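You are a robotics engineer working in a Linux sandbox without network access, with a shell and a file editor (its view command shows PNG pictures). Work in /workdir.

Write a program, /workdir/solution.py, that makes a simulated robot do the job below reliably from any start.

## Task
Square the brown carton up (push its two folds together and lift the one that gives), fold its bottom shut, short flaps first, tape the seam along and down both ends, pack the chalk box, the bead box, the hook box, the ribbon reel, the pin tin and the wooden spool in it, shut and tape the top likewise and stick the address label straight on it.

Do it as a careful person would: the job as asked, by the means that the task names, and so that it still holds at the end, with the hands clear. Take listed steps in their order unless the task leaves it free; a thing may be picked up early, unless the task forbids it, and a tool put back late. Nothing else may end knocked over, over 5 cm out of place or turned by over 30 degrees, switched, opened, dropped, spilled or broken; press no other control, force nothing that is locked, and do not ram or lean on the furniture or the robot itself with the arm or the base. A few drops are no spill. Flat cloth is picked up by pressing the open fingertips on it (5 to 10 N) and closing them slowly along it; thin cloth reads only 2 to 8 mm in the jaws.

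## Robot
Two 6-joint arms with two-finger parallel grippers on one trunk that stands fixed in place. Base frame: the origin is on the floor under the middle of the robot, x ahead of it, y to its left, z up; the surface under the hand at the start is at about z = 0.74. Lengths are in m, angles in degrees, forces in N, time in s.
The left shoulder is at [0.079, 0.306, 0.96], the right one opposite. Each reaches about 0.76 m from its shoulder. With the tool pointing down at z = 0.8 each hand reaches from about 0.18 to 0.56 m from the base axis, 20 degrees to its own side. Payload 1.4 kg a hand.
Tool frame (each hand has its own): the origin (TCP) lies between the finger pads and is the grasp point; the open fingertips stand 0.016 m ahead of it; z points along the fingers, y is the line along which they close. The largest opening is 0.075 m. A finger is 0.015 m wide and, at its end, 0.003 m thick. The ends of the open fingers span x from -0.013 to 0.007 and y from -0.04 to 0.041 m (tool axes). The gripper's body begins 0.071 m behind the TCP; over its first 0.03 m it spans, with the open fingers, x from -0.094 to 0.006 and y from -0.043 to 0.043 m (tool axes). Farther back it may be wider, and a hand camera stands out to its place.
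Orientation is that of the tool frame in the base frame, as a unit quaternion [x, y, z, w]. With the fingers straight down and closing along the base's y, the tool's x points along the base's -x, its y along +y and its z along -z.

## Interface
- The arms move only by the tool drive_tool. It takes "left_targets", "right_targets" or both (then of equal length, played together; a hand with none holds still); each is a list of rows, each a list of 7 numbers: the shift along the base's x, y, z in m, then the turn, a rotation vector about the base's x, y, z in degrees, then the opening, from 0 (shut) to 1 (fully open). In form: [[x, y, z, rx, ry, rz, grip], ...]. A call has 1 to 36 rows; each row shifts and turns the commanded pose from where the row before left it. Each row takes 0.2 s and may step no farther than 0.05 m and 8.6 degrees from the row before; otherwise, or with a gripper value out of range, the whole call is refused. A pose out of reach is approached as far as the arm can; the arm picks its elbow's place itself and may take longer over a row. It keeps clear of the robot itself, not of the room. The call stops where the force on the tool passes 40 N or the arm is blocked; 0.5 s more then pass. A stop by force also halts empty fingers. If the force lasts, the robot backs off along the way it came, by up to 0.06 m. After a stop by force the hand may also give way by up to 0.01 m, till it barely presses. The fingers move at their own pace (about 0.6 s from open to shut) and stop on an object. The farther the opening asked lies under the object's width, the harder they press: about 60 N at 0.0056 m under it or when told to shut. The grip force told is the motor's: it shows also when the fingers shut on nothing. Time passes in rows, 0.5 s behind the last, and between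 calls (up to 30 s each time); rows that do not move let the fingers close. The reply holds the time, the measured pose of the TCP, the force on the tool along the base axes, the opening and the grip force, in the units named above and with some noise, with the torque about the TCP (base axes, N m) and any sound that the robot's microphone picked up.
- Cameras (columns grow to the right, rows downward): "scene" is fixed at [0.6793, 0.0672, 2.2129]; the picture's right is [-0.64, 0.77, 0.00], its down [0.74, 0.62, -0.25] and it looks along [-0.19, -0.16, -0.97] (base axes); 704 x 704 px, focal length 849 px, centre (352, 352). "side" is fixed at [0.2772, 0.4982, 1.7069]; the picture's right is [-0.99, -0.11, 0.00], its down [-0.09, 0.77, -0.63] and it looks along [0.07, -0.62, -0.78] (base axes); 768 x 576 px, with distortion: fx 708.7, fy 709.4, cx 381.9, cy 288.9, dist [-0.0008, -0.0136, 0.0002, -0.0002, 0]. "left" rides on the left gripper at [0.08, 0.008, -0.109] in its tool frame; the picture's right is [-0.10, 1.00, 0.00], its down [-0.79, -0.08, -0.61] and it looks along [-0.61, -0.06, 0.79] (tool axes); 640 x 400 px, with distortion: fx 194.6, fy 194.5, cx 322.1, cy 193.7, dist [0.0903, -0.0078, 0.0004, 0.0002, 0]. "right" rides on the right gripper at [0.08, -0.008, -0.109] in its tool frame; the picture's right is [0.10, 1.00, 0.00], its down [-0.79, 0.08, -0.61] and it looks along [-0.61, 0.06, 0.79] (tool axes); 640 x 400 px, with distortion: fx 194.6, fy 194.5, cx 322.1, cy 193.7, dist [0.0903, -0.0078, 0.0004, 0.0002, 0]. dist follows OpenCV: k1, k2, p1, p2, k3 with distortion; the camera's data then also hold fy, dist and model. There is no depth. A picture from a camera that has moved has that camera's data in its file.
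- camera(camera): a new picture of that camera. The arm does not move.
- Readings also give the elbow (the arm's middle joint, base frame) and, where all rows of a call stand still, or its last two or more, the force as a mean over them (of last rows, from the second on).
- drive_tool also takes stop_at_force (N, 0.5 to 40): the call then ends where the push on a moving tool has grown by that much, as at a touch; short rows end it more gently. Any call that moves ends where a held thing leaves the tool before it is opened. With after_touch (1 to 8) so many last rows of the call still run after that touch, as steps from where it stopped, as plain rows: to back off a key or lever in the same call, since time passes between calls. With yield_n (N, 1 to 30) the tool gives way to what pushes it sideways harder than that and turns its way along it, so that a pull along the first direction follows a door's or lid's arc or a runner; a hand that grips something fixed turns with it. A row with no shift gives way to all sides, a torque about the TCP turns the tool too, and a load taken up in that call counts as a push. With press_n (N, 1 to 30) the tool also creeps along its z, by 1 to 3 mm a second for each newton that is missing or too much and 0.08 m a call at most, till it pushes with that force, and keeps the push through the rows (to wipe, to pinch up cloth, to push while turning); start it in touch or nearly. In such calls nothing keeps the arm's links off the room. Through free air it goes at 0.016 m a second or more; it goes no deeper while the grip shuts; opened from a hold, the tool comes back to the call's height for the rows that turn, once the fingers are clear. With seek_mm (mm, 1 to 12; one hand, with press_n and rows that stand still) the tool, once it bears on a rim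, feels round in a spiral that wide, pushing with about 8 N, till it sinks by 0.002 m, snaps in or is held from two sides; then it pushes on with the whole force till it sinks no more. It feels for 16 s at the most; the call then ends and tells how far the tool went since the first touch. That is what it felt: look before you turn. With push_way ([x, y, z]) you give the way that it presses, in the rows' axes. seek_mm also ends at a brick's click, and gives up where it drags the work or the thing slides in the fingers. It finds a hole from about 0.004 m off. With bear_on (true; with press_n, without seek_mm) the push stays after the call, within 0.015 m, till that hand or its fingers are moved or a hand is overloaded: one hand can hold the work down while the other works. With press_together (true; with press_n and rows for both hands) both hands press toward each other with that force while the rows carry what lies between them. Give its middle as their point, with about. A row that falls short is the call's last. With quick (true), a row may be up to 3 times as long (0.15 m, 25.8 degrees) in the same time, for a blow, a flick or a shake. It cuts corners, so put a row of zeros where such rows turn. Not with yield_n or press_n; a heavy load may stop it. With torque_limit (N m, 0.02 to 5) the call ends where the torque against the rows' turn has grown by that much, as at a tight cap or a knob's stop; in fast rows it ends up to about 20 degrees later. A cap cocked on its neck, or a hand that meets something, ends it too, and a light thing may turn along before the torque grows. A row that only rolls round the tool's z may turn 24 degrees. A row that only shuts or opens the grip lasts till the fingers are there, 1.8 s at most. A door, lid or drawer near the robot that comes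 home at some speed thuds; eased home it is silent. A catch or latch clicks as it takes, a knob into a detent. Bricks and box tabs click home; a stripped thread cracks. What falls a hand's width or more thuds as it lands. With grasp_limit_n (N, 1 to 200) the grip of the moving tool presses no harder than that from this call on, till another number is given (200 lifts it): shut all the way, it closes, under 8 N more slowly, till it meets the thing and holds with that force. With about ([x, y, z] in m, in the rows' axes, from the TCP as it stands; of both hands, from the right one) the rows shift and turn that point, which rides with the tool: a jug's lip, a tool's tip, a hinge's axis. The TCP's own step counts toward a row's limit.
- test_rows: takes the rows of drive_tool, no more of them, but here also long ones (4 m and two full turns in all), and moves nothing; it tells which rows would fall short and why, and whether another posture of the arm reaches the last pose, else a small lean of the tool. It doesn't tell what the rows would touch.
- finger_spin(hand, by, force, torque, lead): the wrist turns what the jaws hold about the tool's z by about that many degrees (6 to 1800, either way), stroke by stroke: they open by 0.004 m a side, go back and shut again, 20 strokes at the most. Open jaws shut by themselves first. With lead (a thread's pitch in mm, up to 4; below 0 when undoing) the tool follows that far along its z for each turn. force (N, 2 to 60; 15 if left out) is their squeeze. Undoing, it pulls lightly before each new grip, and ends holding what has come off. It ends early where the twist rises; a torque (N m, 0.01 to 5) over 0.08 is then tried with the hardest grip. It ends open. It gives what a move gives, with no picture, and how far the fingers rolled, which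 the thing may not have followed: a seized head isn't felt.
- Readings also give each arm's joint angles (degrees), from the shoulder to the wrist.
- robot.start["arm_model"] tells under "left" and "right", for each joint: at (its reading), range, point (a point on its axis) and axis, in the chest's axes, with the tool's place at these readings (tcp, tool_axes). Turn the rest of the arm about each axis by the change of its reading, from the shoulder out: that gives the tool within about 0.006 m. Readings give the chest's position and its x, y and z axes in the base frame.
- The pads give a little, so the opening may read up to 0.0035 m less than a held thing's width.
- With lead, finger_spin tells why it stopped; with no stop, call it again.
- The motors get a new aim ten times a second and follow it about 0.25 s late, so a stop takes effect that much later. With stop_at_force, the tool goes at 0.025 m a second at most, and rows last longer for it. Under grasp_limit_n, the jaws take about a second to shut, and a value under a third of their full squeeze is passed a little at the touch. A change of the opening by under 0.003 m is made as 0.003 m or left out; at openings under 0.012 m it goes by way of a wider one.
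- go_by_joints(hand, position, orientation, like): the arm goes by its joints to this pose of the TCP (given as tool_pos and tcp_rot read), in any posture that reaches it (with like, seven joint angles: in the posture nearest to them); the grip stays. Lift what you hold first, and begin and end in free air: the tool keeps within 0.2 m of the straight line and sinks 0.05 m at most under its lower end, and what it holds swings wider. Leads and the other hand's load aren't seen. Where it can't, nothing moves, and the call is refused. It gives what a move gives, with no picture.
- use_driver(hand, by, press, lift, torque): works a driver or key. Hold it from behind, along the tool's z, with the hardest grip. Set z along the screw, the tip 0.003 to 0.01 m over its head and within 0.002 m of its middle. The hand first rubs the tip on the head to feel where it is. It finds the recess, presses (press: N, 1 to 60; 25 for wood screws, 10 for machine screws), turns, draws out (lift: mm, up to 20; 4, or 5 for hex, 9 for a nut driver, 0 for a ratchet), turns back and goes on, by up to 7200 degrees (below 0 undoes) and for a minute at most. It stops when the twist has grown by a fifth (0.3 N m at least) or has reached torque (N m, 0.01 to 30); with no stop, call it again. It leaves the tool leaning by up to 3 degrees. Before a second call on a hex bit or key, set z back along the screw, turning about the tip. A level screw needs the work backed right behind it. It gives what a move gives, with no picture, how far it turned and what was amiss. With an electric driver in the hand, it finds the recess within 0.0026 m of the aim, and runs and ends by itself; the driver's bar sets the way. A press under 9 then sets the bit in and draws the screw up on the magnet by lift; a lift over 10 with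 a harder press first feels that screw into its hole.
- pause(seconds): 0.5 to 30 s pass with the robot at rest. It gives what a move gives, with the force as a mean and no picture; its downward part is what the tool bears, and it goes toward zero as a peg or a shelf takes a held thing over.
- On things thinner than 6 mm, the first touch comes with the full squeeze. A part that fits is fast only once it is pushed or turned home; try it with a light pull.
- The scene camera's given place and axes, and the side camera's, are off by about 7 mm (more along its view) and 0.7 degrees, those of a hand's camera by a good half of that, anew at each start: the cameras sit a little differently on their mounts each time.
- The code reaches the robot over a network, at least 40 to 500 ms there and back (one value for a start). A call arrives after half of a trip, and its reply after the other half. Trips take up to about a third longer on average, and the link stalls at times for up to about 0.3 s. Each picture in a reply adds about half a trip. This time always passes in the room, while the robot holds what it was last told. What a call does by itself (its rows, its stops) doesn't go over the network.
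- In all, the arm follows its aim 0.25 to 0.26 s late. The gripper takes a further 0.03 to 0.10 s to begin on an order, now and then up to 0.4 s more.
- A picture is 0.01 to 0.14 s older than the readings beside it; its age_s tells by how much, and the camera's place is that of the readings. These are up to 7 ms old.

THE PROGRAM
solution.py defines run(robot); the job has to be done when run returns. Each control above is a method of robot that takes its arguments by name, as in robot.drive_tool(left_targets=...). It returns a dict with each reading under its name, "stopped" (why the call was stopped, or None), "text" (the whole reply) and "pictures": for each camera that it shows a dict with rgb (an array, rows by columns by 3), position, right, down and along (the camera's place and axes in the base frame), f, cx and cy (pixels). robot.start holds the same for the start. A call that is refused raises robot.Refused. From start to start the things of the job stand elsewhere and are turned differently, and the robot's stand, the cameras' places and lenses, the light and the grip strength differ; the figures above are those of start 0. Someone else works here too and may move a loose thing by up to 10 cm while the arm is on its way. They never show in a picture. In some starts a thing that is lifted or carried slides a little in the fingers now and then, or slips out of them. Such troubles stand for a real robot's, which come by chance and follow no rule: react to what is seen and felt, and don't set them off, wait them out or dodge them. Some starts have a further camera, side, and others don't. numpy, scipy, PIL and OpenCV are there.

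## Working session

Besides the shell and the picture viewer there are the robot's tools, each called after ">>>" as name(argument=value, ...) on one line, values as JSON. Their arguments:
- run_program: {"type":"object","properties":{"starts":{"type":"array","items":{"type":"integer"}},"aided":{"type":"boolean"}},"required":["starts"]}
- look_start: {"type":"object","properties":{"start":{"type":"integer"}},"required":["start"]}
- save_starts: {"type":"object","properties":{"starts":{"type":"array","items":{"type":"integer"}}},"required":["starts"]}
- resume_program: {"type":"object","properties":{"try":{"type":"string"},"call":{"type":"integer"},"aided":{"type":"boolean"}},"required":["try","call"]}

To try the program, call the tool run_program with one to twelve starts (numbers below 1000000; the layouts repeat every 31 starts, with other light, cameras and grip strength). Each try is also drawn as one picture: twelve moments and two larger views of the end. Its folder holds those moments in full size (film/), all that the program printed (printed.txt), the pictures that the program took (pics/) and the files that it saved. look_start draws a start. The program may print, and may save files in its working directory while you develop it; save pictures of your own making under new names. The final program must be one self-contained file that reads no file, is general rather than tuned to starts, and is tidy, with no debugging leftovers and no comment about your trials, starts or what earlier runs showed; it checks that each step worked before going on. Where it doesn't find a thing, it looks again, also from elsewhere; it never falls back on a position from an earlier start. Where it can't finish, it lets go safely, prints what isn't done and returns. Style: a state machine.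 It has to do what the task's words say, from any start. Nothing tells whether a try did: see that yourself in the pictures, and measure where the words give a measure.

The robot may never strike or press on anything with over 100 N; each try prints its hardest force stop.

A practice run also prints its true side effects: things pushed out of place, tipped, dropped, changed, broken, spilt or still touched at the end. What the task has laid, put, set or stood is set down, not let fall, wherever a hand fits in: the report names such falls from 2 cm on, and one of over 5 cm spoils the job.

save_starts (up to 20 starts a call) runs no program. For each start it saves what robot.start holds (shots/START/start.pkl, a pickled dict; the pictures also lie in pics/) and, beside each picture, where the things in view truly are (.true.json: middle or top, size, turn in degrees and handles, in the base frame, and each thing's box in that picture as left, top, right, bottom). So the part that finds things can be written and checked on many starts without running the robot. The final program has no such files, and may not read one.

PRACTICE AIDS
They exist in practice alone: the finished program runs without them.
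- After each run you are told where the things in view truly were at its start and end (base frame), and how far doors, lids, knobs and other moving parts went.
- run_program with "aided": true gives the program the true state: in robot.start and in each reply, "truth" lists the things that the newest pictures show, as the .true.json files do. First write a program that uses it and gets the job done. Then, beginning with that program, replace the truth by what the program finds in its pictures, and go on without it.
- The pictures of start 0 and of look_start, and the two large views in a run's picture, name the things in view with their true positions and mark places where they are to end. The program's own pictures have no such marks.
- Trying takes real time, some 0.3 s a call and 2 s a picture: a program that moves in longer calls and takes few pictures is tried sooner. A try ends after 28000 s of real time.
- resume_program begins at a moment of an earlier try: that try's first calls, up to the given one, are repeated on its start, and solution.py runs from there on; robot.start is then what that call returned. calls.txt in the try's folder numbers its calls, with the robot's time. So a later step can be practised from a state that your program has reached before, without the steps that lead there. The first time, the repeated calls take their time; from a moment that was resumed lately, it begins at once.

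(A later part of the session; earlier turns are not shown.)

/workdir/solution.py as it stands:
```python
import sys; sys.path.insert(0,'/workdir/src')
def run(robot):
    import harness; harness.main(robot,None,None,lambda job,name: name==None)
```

```bash
cd /workdir; ls; wc -l src/*.py; cat tools/sol.sh; cat src/harness.py
```

```text
bak
pics
runs
shots
solution.py
src
start0
tools
v
   114 src/body.py
    77 src/calib.py
    74 src/carton.py
   143 src/dev.py
   109 src/dev0.py
    90 src/eyes.py
   163 src/find.py
    91 src/harness.py
   310 src/job.py
   173 src/job1.py
   250 src/job2.py
   104 src/job3.py
   107 src/job4.py
    86 src/job5.py
   234 src/kin.py
   235 src/motion.py
   627 src/plan.py
    61 src/room.py
   265 src/vision.py
  3313 total
#!/bin/bash
# sol.sh [resume] [state] [stop state]
q(){ if [ -z "$1" -o "$1" = - ]; then echo None; else echo "'$1'"; fi; }
cat > /workdir/solution.py <<X
import sys; sys.path.insert(0,'/workdir/src')
def run(robot):
    import harness; harness.main(robot,$(q $1),$(q $2),lambda job,name: name==$(q $3))
X
"""dev harness: counts calls, checkpoints, logs fits against the truth"""
import sys,pickle,time,traceback,builtins,os,resource
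sys.path.insert(0,'/workdir/src')
import job as J, vision, find
from job import *
np.set_printoptions(suppress=True,linewidth=200)
class Spy:
    def __init__(s,robot,n=0): s.r=robot; s.n=n; s.start=robot.start; s.Refused=robot.Refused; s.truth={}; s.fresh={}; s.t=0; s.pics=0
    def __getattr__(s,k):
        if k.startswith('__') or k=='r': raise AttributeError(k)
        def call(**kw):
            r=getattr(s.r,k)(**kw); s.n+=1; s.t=r.get('time_s',s.t)
            if k=='camera':
                s.pics+=1; new={t['name'].replace('brown carton','C'):t for t in r.get('truth') or []}; s.truth.update(new); s.fresh.update(new); s.lastpic=(s.pics,kw['camera'])
                r['pictures'][kw['camera']]['id']=s.pics
            else:
                pickle.dump((s.n,k,kw,{a:b for a,b in r.items() if a not in('pictures','truth','text')}),open('calls.pkl','ab'))
                s.fresh={}; f=sys._getframe(1); w=[]
                while f and len(w)<12: w.append('%s:%d'%(f.f_code.co_name,f.f_lineno)) if 'job' in f.f_code.co_filename else None; f=f.f_back
                extra=[l for l in r['text'].split('\n') if not l.startswith(('left_','right_','time','chest')) and 'joints allow' not in l]
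                open('log.txt','a').write('%d t%.0f %s %s %s\n'%(s.n,s.t,'<'.join(w[:2]),' '.join('%s%d %s F%s w%.4f'%(h[0].upper(),len(kw[h+'_targets']),r[h+'_tool_pos'],r[h+'_force'],r[h+'_grip_width']) for h in HANDS if h+'_targets' in kw),' '.join(extra)[:200]))
            return r
        return call
    def __reduce__(s): return (int,())
def short(k): return k[2:].replace(' flap','').replace(' bottom','B').replace(' top','T').replace('front','f').replace('back','b').replace('left','l').replace('right','r')
def told(spy,C=None):
    t=spy.fresh; o=[]
    if 'C' in t:
        c=t['C']; o.append('%s y%s t%s'%(np.round((C.T[:3,3]+(WIDTH*C.g+BOARD/2*C.f if C.sealed else -BOARD/2*C.f)-c['centre'])*1000).astype(int) if C else c['centre'],c.get('yaw'),c.get('tilt')))
    w=[x['now'] if 'back' not in k else 180-x['now'] for k,x in t.items() if 'wall' in k and 'now' in x]
    if w: o.append('sk%.0f'%w[0])
    o+=['%s%.0f'%(short(k),x['now']) for k,x in sorted(t.items()) if 'flap' in k and abs(x['now'])>0.9]
    return ' '.join(o)
def main(robot,resume=None,state=None,stop=None):
    real=builtins.print
    def quiet(*a,**k):
        t=' '.join(map(str,a)); open('trace.txt','a').write(t+'\n')
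        if t.startswith(('Trouble','Done','Not done','While','CRASH')): real(('@%d '%SPY.n+t.replace('Trouble in ',''))[:700 if t[0]=='C' else 110])
        if t.startswith('END'): real(t[:40])
    builtins.print=quiet
    if resume:
        run,n=resume.split('/'); import glob
        job,name=pickle.load(open(glob.glob(f'/workdir/runs/{run}*/state_{n}.pkl')[0],'rb')); spy=Spy(robot,int(n)); job.arms.robot=job.eyes.robot=spy; BASES.update({h:job.arms.truing[h].base@READ_BASES[h] for h in HANDS}); OFFSETS.update({h:job.arms.truing[h].offsets for h in HANDS})
    else: spy=Spy(robot); job=Job(spy); name='survey'
    builtins.SPY=spy
    for k,v in dict(slippery=[],packed=[],held=None,label=None,labelled=False,guesses=[],seams=1,relays=0).items(): job.__dict__.setdefault(k,v)
    job.__dict__.setdefault('fallen',set()); job.__dict__.setdefault('bumps',[])
    if isinstance(job.packed,list): job.packed={n:slot_blocks(n,SLOTS[n]) for n in job.packed}
    for n,s in [*job.room.seen.items(),('tape gun',job.gun_home)]: s and s.__dict__.setdefault('kind',n)
    job.troubles=(Trouble,robot.Refused)
    builtins.BLAME=lambda: print('   at call',spy.n,'<'.join('%s:%d'%(f.name,f.lineno) for f in traceback.extract_tb(sys.exc_info()[2])[:0:-1]))
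    class Done(BaseException): pass
    def check(job,st):
        tr=job.troubles; job.troubles=None; pickle.dump((job,st.__name__),open('state_%d.pkl'%spy.n,'wb')); job.troubles=tr; print('==',st.__name__,'call',spy.n,'t%.0f'%spy.t,'cpu%.0f'%time.process_time())
        if stop and stop(job,st.__name__): raise Done
    builtins.CHECKPOINT=check
    def peek(job,cam='scene'):
        spy.camera(camera=cam); g=spy.fresh.get('red tape gun'); x=''
        if g and job.hold is not None:
            G=job.arms.pose('right')@inv(job.hold); x='gun err(uvw) %s y%s t%s | est y%.0f t%.0f'%(np.round((apply(inv(G),g['centre'])-(.0937,.0165,0))*1000).astype(int),g.get('yaw'),g.get('tilt'),azimuth(G[:3,0]),math.degrees(math.acos(G[2,2])))
        print('  peek@%d'%spy.n,told(spy,job.carton),x)
    builtins.PEEK=peek
    vi=View.__init__
    def vinit(s,p): vi(s,p); s.id=p.get('id')
    View.__init__=vinit
    fi=Fit.__init__
    def finit(s,shape,spread,views,*a):
        fi(s,shape,spread,views,*a); C=s.shape
        pickle.dump((spy.n,shape,spread,[(v.id,v.T,v.hidden,v.spread,v.pivot) for v in views],C,s.moves,dict(spy.fresh)),open('fits.pkl','ab'))
        if spread[0]>1e-5: print('  fit@%d %s (%.3f %.3f %.0f) sk%.0f %s sup%.2f n%d |'%(spy.n,''.join(v.camera[0] for v in views),*C.middle[:2],C.yaw,C.skew,' '.join('%s%.0f'%kv for kv in C.flaps.items() if abs(kv[1])>0.9),s.support,s.found),told(spy,C))
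    Fit.__init__=finit
    import job1
    cal=job1.calibrate
    def cal2(S,m): r=cal(S,m); print('  cal',np.round(r[2]).astype(int),np.round(twist(r[1],m),3)); return r
    job1.calibrate=cal2
    se=find.search
    def search2(view,name,*a,**k):
        S=se(view,name,*a,**k); base=next((n for n in ITEMS if name.startswith(n)),name); t=spy.truth.get({'label':'address label','stuck label':'address label','hanging label':'address label','tape gun':'red tape gun'}.get(name,base))
        e=t and np.round((S.place-(vec(*t['centre'])+(rz(t['yaw'])@vec(-.0937,-.0165,0) if name=='tape gun' else 0)))[:2]*1000).astype(int)
        pickle.dump((spy.n,name,a,k,(view.id,view.T,view.hidden,view.spread,view.pivot),S,t),open('finds.pkl','ab'))
        if name!=base and S.score<0.55: pass
        elif S.score<0.7 and name!='rod block' or view.camera!='scene' or (t and np.abs(e).max()>5 and name!='rod block'): print('  see@%d'%spy.n,name,view.camera,'%.2f'%S.score,e,t and STENCILS[name].period and round(wrap(S.yaw-t['yaw'],STENCILS[name].period)))
        return S
    for m in list(sys.modules.values()):
        if getattr(m,'search',None) is se: m.search=search2
    try: job.run(getattr(job,state or name) if not callable(state) else type(job.run)(state,job))
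    except Done: pass
    except Exception:
        print('CRASH',''.join(traceback.format_exc().splitlines(True)[-7:]))
    for c in ('scene','left','right'): spy.camera(camera=c)
    print('END call',spy.n,'t%.0f'%spy.t,'cpu%.0f'%time.process_time(),'mem%d'%(resource.getrusage(0).ru_maxrss/1024),told(spy))
```

```bash
cd /workdir; cat src/job.py src/job1.py
```

```text
from job5 import *


# ---------------------------------------------------------------- the state machine

TRIES = 7


class Job(Labeller):
    """Each state does one step, checks it and returns the next state. After trouble it is entered anew."""

    def __init__(self, robot):
        super().__init__(robot)
        self.troubles = (Trouble, robot.Refused)
        self.gun_home = self.way_in = None
        self.guesses, self.seams = [], 0
        self.labelled = False

    def survey(self):
        self.carton, self.room = None, Room()
        self.park()
        scene = self.eyes.look('scene')
        flat = self.find('flat carton', [scene])
        scene.spread = vec(0, 0, 0.015, 0, 0, 0) + 1e-6
        fit = Fit(lying_flat(flat.place, flat.yaw), loose(0.012, 3), [scene])
        self.carton, self.eyes.scene_move = fit.shape, fit.moves[0] @ self.eyes.scene_move
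        self.eyes.place(scene)
        for name in ('rod block', 'sheet'):
            self.note(name, [scene])
            self.room.anchor()
        views = self.true_up(scene)
        for name in ('rod block', 'tape gun', 'sheet', 'label', *ITEMS):
            self.note(name, views[:1])
            self.room.anchor()
        self.gun_home = self.room.seen['tape gun']
        return self.clear_bench

    def clear_bench(self):
        """Puts aside the items that lie where the carton will be worked on, or behind that place."""
        C = upright(*PACKING_SPOTS[0], True)
        for name in ITEMS:
            seen, blocks = self.room.seen[name], self.around(name)
            if distances(seen.place[None], [WORK_ZONE])[0] < 0:
                margin, take = plan_take(seen, blocks)
                blocks += C.blocks() + [WORK_ZONE]
                further, put = plan_put(seen.kind, take, plan_packing(C, name, {}, blocks)[1], self.room, blocks)
                if min(margin, further) > 0:
                    self.lift_item(name, take)
                    self.put_item(*put)
        return self.make_room

    def make_room(self):
        self.park()
        self.review()
        C, blocks = self.locate(loose(0.01, 3, 3), ()), self.room.blocks()
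        margin = min(squaring_margins(C, self.room, blocks))
        if margin < 6:
            better, goal = squaring_place(C, self.room, blocks)
            TRACE('slide', margin, better, goal.middle - C.middle, goal.yaw - C.yaw)
            if better > margin + 3:
                self.slide_flat(goal)
                self.locate(loose(0.01, 4))
        return self.square

    def square(self):
        self.guesses = [self.carton.but(skew=a) for a in (2, 25, 50, 78)]
        self.open_up()
        if self.locate(loose(0.006, 2, 8, 3, 3)).skew < 55:
            raise Trouble('the carton has folded up again')
        return self.stand

    def spot(self, spots, margins, what, sealed=False):
        goal = required(best_place(spots, sealed or self.carton.sealed, margins, self.room, self.room.blocks()), what)
        TRACE('goal', goal.middle, goal.yaw)
        return goal

    def stand(self):
        """Brings the carton, open end up and squared, to a place where it can be worked on."""
        C = self.carton
        self.review()
        spots, margins = (PACKING_SPOTS, packing_margins) if C.sealed else (FOLDING_SPOTS, short_flap_margins)
        lying, askew = C.w[2] < 0.5, not C.sealed and abs(C.skew - 90) > 5.5 and min(C.flaps[k] for k in 'LR') < 14
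        if not (lying or askew or min(margins(C, self.room.blocks())) < 1):
            return self.fetch if C.sealed else self.fold_short

        def all_margins(goal, blocks):
            yield plan_raising(C, before_shearing(goal), blocks)[0] + 5
            yield from margins(goal, blocks)

        if self.packed:
            self.bend('F', -1, self.spot(spots, margins, 'shift the carton'))
        else:
            self.guesses = [C, self.spot(spots, all_margins, 'stand the carton up')]
            self.raise_up(self.guesses[1])
        self.locate(loose(0.008, 3, 4, 3, 4))
        return self.stand

    def fold_short(self):
        for k in 'NF':
            if self.carton.flaps[k] > 3.5 and min(self.carton.flaps[s] for s in 'LR') < 12:
                self.bend(k, -10)
                self.locate(loose(0.008, 3, 3, 2, 5))
        for k in 'RL':
            if self.carton.flaps[k] < 14:
                self.bend(k, BEND[k])
                if self.locate(loose(0.008, 3, 3, 8, 2)).flaps[k] < 14:
                    raise Trouble('a short flap has not bent')
        if min(self.carton.flaps[k] for k in 'LR') < 58:
            self.press_short_flaps()
            self.locate(loose(0.008, 3, 3, 8, 2))
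        return self.crease_short

    def crease_short(self):
        for k in 'RLRLRL':
            if self.carton.flaps[k] < 86:
                self.squeeze(k)
                if min(self.carton.flaps[s] for s in 'LR') >= 86:
                    self.locate(loose(0.008, 3, 2, 6, 2))
        if min(self.carton.flaps[k] for k in 'LR') < 85:
            raise Trouble('the short flaps do not stay down')
        return self.fold_long

    def fold_long(self):
        self.review()
        goal = self.spot(SEALING_SPOTS, sealing_margins, 'tape the seam')
        for k in 'NF':
            if self.carton.flaps[k] < 28:
                self.bend(k, BEND[k], goal)
                if self.locate(loose(0.01, 4, 1.5, 3, 8)).flaps[k] < 28:
                    raise Trouble('a long flap has not bent')
        return self.take_gun

    def take_gun(self):
        """Takes the gun for work, or first lays it so that it can be taken so."""
        seen = self.room.seen['tape gun']
        if min(gun_margins(lying_gun(seen.place, seen.yaw), WORK_HOLD, self.around('tape gun'))) > 1:
            self.lift_gun(WORK_HOLD)
            return self.tape
        rest = required(gun_rest(self.gun_home, self.room, self.around('tape gun')), 'turn the tape gun round')
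        self.lift_gun(PLAIN_HOLD)
        self.lay_gun(rest)
        return self.take_gun

    def tape(self):
        self.guesses = [self.carton, self.carton.but(**SHUT)]
        self.tape_seam()
        return self.check_tape

    def check_tape(self):
        self.guesses = [self.carton.but(**SHUT), self.carton.but(N=43, F=43)]
        self.rest_gun()
        if min(self.locate(loose(0.008, 3, 1, 0, 6), HANDS, (), self.guesses).flaps.values()) < 80:
            return self.take_gun
        self.seams += 1
        return self.return_gun if self.carton.sealed else self.turn_round

    def rest_gun(self):
        if self.hold is not None:
            margin, rest = gun_rest(self.gun_home, self.room, self.around())
            self.lay_gun(rest if margin > 1 else lying_gun(self.gun_place.place, self.gun_place.yaw))

    def turn_round(self):
        self.review()
        end = self.spot(PACKING_SPOTS, packing_margins, 'pack the carton', True)
        self.carry(self.spot(SWINGING_SPOTS, lambda C, blocks: swinging_margins(C, blocks, self.carton, end), 'turn the carton over'))
        self.locate(loose(0.008, 3, 1))
        return self.lay_on_side

    def lay_on_side(self):
        self.guesses = [self.carton, turned_over(self.carton)]
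        self.swing_over()
        if not self.locate(loose(0.015, 4, 1.5, 1, 2), HANDS, (), self.guesses).sealed:
            raise Trouble('the carton has not swung over')
        return self.stand

    def fetch(self):
        """Takes the next item as it has to go into the carton, or first puts it where it can be taken so."""
        waiting = [name for name in ITEMS if name not in self.packed]
        if not waiting:
            self.locate(loose(0.008, 3, 1, 2, 2))
            return self.fold_short
        relays = []
        for name in waiting:
            seen, blocks = self.room.seen[name], self.around(name)
            flat = SIZES[seen.kind] == ITEMS[name]
            if flat:
                self.way_in, wanted = plan_packing(self.carton, name, self.packed | {'bumps': self.bumps}, blocks)
            else:
                wanted = functools.partial(plan_tipping, blocks=blocks)
            margin, take = wanted(seen)
            if margin > 4:
                if flat:
                    self.lift_item(name, take)
                    return self.stow
                further, put = plan_put(name, tipped_flat(name, seen, take), None, self.room, blocks)
            else:
                margin, take = plan_take(seen, blocks)
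                further, put = plan_put(seen.kind, take, wanted, self.room, blocks)
            relays.append((min(margin + 3, further), (name, take, put)))
            if relays[-1][0] > 2.5:
                break
        name, take, put = required(max(relays, key=lambda r: r[0]), 'take an item')
        self.lift_item(name, take)
        self.put_item(*put)
        return self.fetch

    def stow(self):
        if self.held:
            self.set_inside(self.way_in)
        return self.fetch

    def return_gun(self):
        home = self.gun_home
        self.lift_gun(PLAIN_HOLD)
        self.lay_gun(lying_gun(home.place, home.yaw))
        self.park()
        self.note('tape gun')
        d, a = gap(self.room.seen['tape gun'].T, home.T)
        if d > 0.02 or a > 10:
            raise Trouble('the tape gun is not back in its place')
        return self.stick_label

    def stick_label(self):
        if not self.labelled:
            if self.label is None:
                self.peel()
            self.lay_label()
        return self.smooth_label

    def smooth_label(self):
        self.locate(loose(0.006, 2))
        askew = self.dab_label()
        self.park()
        print('Done.' if abs(askew) < 5 else 'Not done: the label is %.0f degrees askew.' % abs(askew))

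    def free_hands(self):
        """Lets go of the carton, notes what has left the fingers, takes both hands into the open and empties them."""
        arms = self.arms
        if self.labelled:
            self.label, arms.load['left'], arms.opening['left'] = None, NO_LOAD, max(arms.opening['left'], 0.012)
        for hand in HANDS:
            pinching = not len(arms.load[hand]) and arms.width(hand) > arms.opening[hand] + 0.0008
            arms.play({hand: [arms.pose(hand)] * 4}, {hand: min(OPEN, arms.width(hand) + 0.025)} if pinching else None)
        if self.hold is not None and arms.width('right') < 0.012:
            self.lose('tape gun', 'right')
        if self.held and not self.still_held():
            self.lose(self.held[0], self.held[2][0])
        for hand in HANDS:
            arms.withdraw(hand, self.around())
        if self.held:
            self.put_back()
        self.rest_gun()
        self.park([h for h in HANDS if not len(arms.load[h])])

    def lose(self, name, hand):
        """Notes that a thing has left a hand. Till it is seen again, it is taken to lie under it."""
        self.hold = self.held = None
        self.arms.weight[hand], self.arms.load[hand] = (0.0, TIP), NO_LOAD
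        self.room.seen[name] = Sighting(name, vec(*self.arms.tip(hand)[:2], TABLE + STENCILS[name].height), self.gun_home.yaw, 0.0)
        self.fallen.add(name)

    def regroup(self, state):
        """Finds out how things stand after trouble, and returns the state to go on with."""
        self.free_hands()
        if state == self.survey:
            return state
        guesses = [C for C in dict.fromkeys((self.carton, *self.guesses)) if max(abs(C.w[2]), abs(C.f[2])) > 0.9999]
        C = self.locate(loose(0.012, 4, 1.5 if self.seams else 8, 8, 8), [h for h in HANDS if not len(self.arms.load[h])], (), guesses)
        for name in [name for name, seen in self.room.seen.items() if not seen.score]:
            (self.seek if name in ITEMS else self.note)(name)
        self.review()
        if C.w[2] < 0.5 and state != self.clear_bench:
            return self.stand if C.skew > 55 else self.make_room
        if state in (self.fold_short, self.crease_short, self.fetch) and max(C.flaps[k] for k in 'NF') < 10:
            return self.stand
        return self.take_gun if state == self.tape else state

    def give_up(self):
        for step in (self.free_hands, self.park):
            try:
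                step()
            except self.troubles as trouble:
                print('While letting go:', trouble)
        steps = [('shutting and taping the bottom', self.seams > 0), *[('packing the ' + name, name in self.packed) for name in ITEMS],
                 ('shutting and taping the top', self.seams > 1), ('sticking the label on', self.labelled), ('tidying up', False)]
        print('Not done:', ', '.join(step for step, done in steps if not done) + '.')

    def run(self, state):
        """Goes from state to state. Gives up where one is entered too often without the job getting on."""
        entries, upset = collections.Counter(), False
        while state:
            stage = (state.__name__, self.seams, len(self.packed))
            entries[stage] += 1
            if entries[stage] > TRIES * (1 + (state == self.fetch)):
                return self.give_up()
            try:
                if upset:
                    state, upset = self.regroup(state), False
                CHECKPOINT(self, state)
                self.guesses = [self.carton]
                state = state()
            except self.troubles as trouble:
                print('Trouble in %s: %s' % (state.__name__, trouble))
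                BLAME()
                upset = True


def run(robot):
    job = Job(robot)
    job.run(job.survey)
from eyes import *


# ---------------------------------------------------------------- keeping track of things

SURE = {'flat carton': 0.35, 'rod block': 0.45, 'sheet': 0.55, 'label': 0.72, 'tape gun': 0.8}


def loose(place=0.008, yaw=3.0, skew=0.0, short=0.0, long=0.0, tilt=0.0):
    """How far the carton's pose and shape may be from what is thought."""
    return vec(place, place, 0.002 * tilt, tilt, tilt, yaw, skew, short, short, long, long) + 1e-6


class Bench:
    """What the robot knows of the bench and the carton, and how it finds that out."""

    def __init__(self, robot):
        self.arms = Arms(robot)
        self.eyes = Eyes(robot, self.arms)
        self.room = Room()
        self.carton = self.hold = self.gun_place = self.held = self.label = None
        self.slippery, self.bumps, self.fallen, self.packed = [], [], set(), {}

    def around(self, *without):
        """All that a travelling arm has to keep clear of."""
        return self.room.blocks(*without) + (self.carton.blocks() if self.carton else [])

    def park(self, hands=HANDS):
        for hand in sorted(hands, key=lambda h: -self.arms.pose(h)[2, 3]):
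            self.arms.park(hand, self.around())

    def go(self, hand, T, opening=None, blocks=None, **options):
        """Takes a hand to T; the other one, if it is idle and in the way, makes room."""
        goal = arm_balls(hand, reach(hand, T), self.arms.shape(hand))
        if arms_gap(goal, self.arms.balls(other(hand))) < 0.1:
            self.park([other(hand)])
        self.arms.travel(hand, T, self.around() if blocks is None else blocks, opening, **options)

    def go_both(self, poses, opening):
        goal = arm_balls('left', reach('left', poses['left']), hand_balls(opening))
        for hand in HANDS if arms_gap(goal, self.arms.balls('right')) > 0.04 else HANDS[::-1]:
            self.arms.travel(hand, poses[hand], self.around(), opening)

    def region(self, name):
        """Where a thing is looked for: middle, reach, yaw, its swing, and the places that others take up."""
        room = self.room
        if name == 'flat carton':
            return vec(0.47, -0.22, TABLE), (0.28, 0.35), -88, 48
        if room.bench is None:
            ahead = {'rod block': (0.06, 0.5, 0), 'tape gun': (-0.07, -0.34, 0)}[name]
            return self.carton.middle + ahead, 0.2, 5, 25
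        yaw = azimuth(room.bench[:3, 0])
        if name == 'tape gun' and name in room.seen:
            return room.seen[name].place, 0.25 if name in self.fallen else 0.15, room.seen[name].yaw, 180 if name in self.fallen else 60
        if name in Room.LANDMARKS:
            T = room.bench @ Room.LANDMARKS[name]
            return T[:3, 3], 0.13, azimuth(T[:3, 0]), 25
        if name == 'sheet':
            return apply(room.bench, (0.43, 0.48, 0)), 0.13, yaw, 25
        if name == 'label':
            return apply(room.bench, (0.37, 0.82, 0)), 0.2, yaw - 90, 55
        taken = [standing(apply(room.bench, (*p, 0)), yaw, (1, 1, 0.2)) for p in ((-0.5, 0.8), (0.4, 1.45))]
        taken += [Block(b.T, b.half + 0.012) for n in room.seen if n not in (name, 'rod block') for b in room.shapes(n)]
        taken += [Block(shifted(b.T, lift * UP), b.half + 0.008) for b in self.carton.blocks() for lift in (0.015, 0.035)]
        if name in self.fallen:
            return apply(room.bench, (0.3, 0.5, 0)), (0.38, 0.55), 0, 180, taken
        return apply(room.bench, (0.23, 0.74, 0)), 0.29, 0, 180, taken

    def views_of(self, target, reach):
        """One view after another of a patch of the table: the scene camera's, then the hands' from several sides."""
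        yield self.eyes.look('scene')
        hands = sorted(HANDS, key=lambda h: np.linalg.norm(target - arm_base(h)))
        for i, (x, y) in enumerate(((0, 0), (-0.5, 0), (0.5, 0), (0, -0.5), (0, 0.5))):
            hand = hands[i == 3]
            if self.eyes.watch(hand, target + np.max(reach) * vec(x, y, 0), 0.15, self.around(), 25 * i, distances=(0.3, 0.36, 0.43)):
                yield self.eyes.look(hand)
                yield self.eyes.look('scene')

    def sight(self, view, name, *region, **options):
        """The best match of a thing in a view; one that has fallen may lie in any way."""
        kinds = [name + lie for lie in LIES if name + lie in STENCILS and (name in self.fallen or not lie)]
        sighting = max((search(view, kind, *region, **options) for kind in kinds), key=lambda s: s.score)
        yaw = self.room.seen.get(name, sighting).yaw
        return Sighting(sighting.kind, sighting.place, yaw + wrap(sighting.yaw - yaw, STENCILS[sighting.kind].period or 1e-6), sighting.score)

    def find(self, name, views=()):
        """Looks for a thing on the table, first in the given views and then in new ones."""
        region = self.region(name)
        patch = (self.room.seen[name].place, 0.3) if name in self.room.seen else region[:2]
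        for view in itertools.chain(views, self.views_of(*patch)):
            sighting = self.sight(view, name, *region)
            if sighting.score > SURE.get(name, 0.6):
                return sighting
        self.fallen.add(name)
        raise Trouble('the %s was not found' % name)

    def note(self, name, views=()):
        self.room.seen[name] = self.find(name, views)

    def approach(self, hand, name, hover, opening):
        """Takes a hand over a thing and checks that it has not been moved, from there or else from elsewhere."""
        was = self.room.seen[name]
        self.go(hand, hover(was), opening)
        seen = self.sight(self.eyes.look(hand), name, was.place, 0.03, was.yaw, 90 if name in ITEMS else 30)
        unclear = seen.score < 0.8 * SURE.get(name, 0.6)
        if unclear:
            self.park()
            seen = self.find(name)
        self.room.seen[name] = seen
        if math.dist(seen.place[:2], was.place[:2]) > 0.016 or abs(seen.yaw - was.yaw) > 12 or SIZES.get(seen.kind) != SIZES.get(was.kind):
            raise Trouble('the %s is not where it was seen' % name)
        if unclear:
            self.go(hand, hover(seen), opening)
        return seen

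    def review(self):
        """Checks with the scene camera that the loose things in its sight are still in their places."""
        view = self.eyes.look('scene')
        for name in [n for n in ('tape gun', 'label', *ITEMS) if n in self.room.seen]:
            was, eye = self.room.seen[name], view.T[:3, 3]
            P = np.array([apply(was.T, (*p, 0)) + d for p, _, _ in STENCILS[name].parts for d in 0.025 * SHELL[SHELL[:, 2] == 0][::3]])
            far = np.linalg.norm(P - eye, axis=1, keepdims=True)
            if view.shows(P).all() and first_hits(eye, (P - eye) / far, self.carton.blocks())[0].min() > 8:
                sure = SURE.get(name, 0.6)
                if search(view, was.kind, was.place, 0.004, was.yaw, 0).score < 0.75 * sure:
                    seen = self.sight(view, name, *self.region(name))
                    TRACE('review', name, seen.score, seen.place - was.place)
                    self.room.seen[name] = seen if seen.score > sure else was

    def true_up(self, scene):
        """Views the flat carton from many poses to learn how the arms and cameras truly lie. Returns the views."""
        arms, C, sightings, views = self.arms, self.carton, [], []
        blocks = [Block(b.T, b.half + 0.025) for b in self.around()] + [standing((0.6, 0), 0, (0.85, 2, 0.1))]
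        for hand in HANDS:
            poses = [T for T in vantages(hand, C.middle, (0.29, 0.38)) if spare(hand, ik(hand, T)) > 10
                     and comfort({hand: T}, 0, blocks) > 10 and T[2, 3] > TABLE + 0.14]
            joints = np.array([ik(hand, T) for T in poses]) * vec(2, 2, 2, 1, 1, 0.7)
            picked = [0]
            while len(picked) < 5:
                picked.append(int(np.linalg.norm(joints[:, None] - joints[picked], axis=2).min(axis=1).argmax()))
            for i in sorted(picked[1:], key=lambda k: joints[k, 5]) + [0]:
                arms.travel(hand, poses[i], blocks, 0)
                view = self.eyes.look(hand)
                fit = Fit(C, loose(0, 0), [view])
                views.append(view)
                if fit.found > 80 and fit.support > 0.5:
                    sightings.append((hand, view.reads[hand], fit.moves[0] @ view.tool @ arms.truing[hand].mount,
                                      fit.P[-6:, -6:] * np.outer(view.spread, view.spread)))
            arms.park(hand, blocks)
        again = Fit(C, loose(0.006, 1.5), [self.eyes.look('scene')])
        if again.support < 0.5 or np.linalg.norm(again.shape.middle - C.middle) > 0.004:
            raise Trouble('the carton moved while it was measured')
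        truing, slide, misses = calibrate(sightings, C.middle)
        if min(sum(s[0] == h and m < 60 for s, m in zip(sightings, misses)) for h in HANDS) < 3:
            raise Trouble('the views of the carton do not agree')
        arms.true_up(truing)
        self.carton, self.eyes.doubt = C.but(slide @ C.T), 1.0
        scene.pivot, scene.spread = scene.T[:3, 3], vec(0.007, 0.007, 0.012, 0.7, 0.7, 0.7)
        self.eyes.scene_move = Fit(self.carton, loose(0, 0), [scene]).moves[0] @ self.eyes.scene_move
        return [self.eyes.place(view) for view in [scene] + views]

    def locate(self, spread, watchers=HANDS, cameras=(), guesses=()):
        """Fits the carton to the pictures of the scene camera, of some hands that go to look and of other cameras."""
        watchers = [h for h in watchers if self.eyes.watch(h, self.carton.middle, 0.16, self.around())]
        views, guesses = [self.eyes.look(camera) for camera in ('scene', *watchers, *cameras)], guesses or [self.carton]
        fits = [Fit(C, spread, views) for C in guesses]
        if max(fit.support for fit in fits) < 0.6:
            fits += [Fit(roughly(views[0], C), np.maximum(2 * spread, loose(0.015, 6)), views) for C in guesses]
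        fit = max(fits, key=lambda f: f.support * f.found ** 0.15)
        if fit.support < 0.4:
            raise Trouble('the carton does not look as it should')
        self.carton = fit.shape
        return self.carton
```

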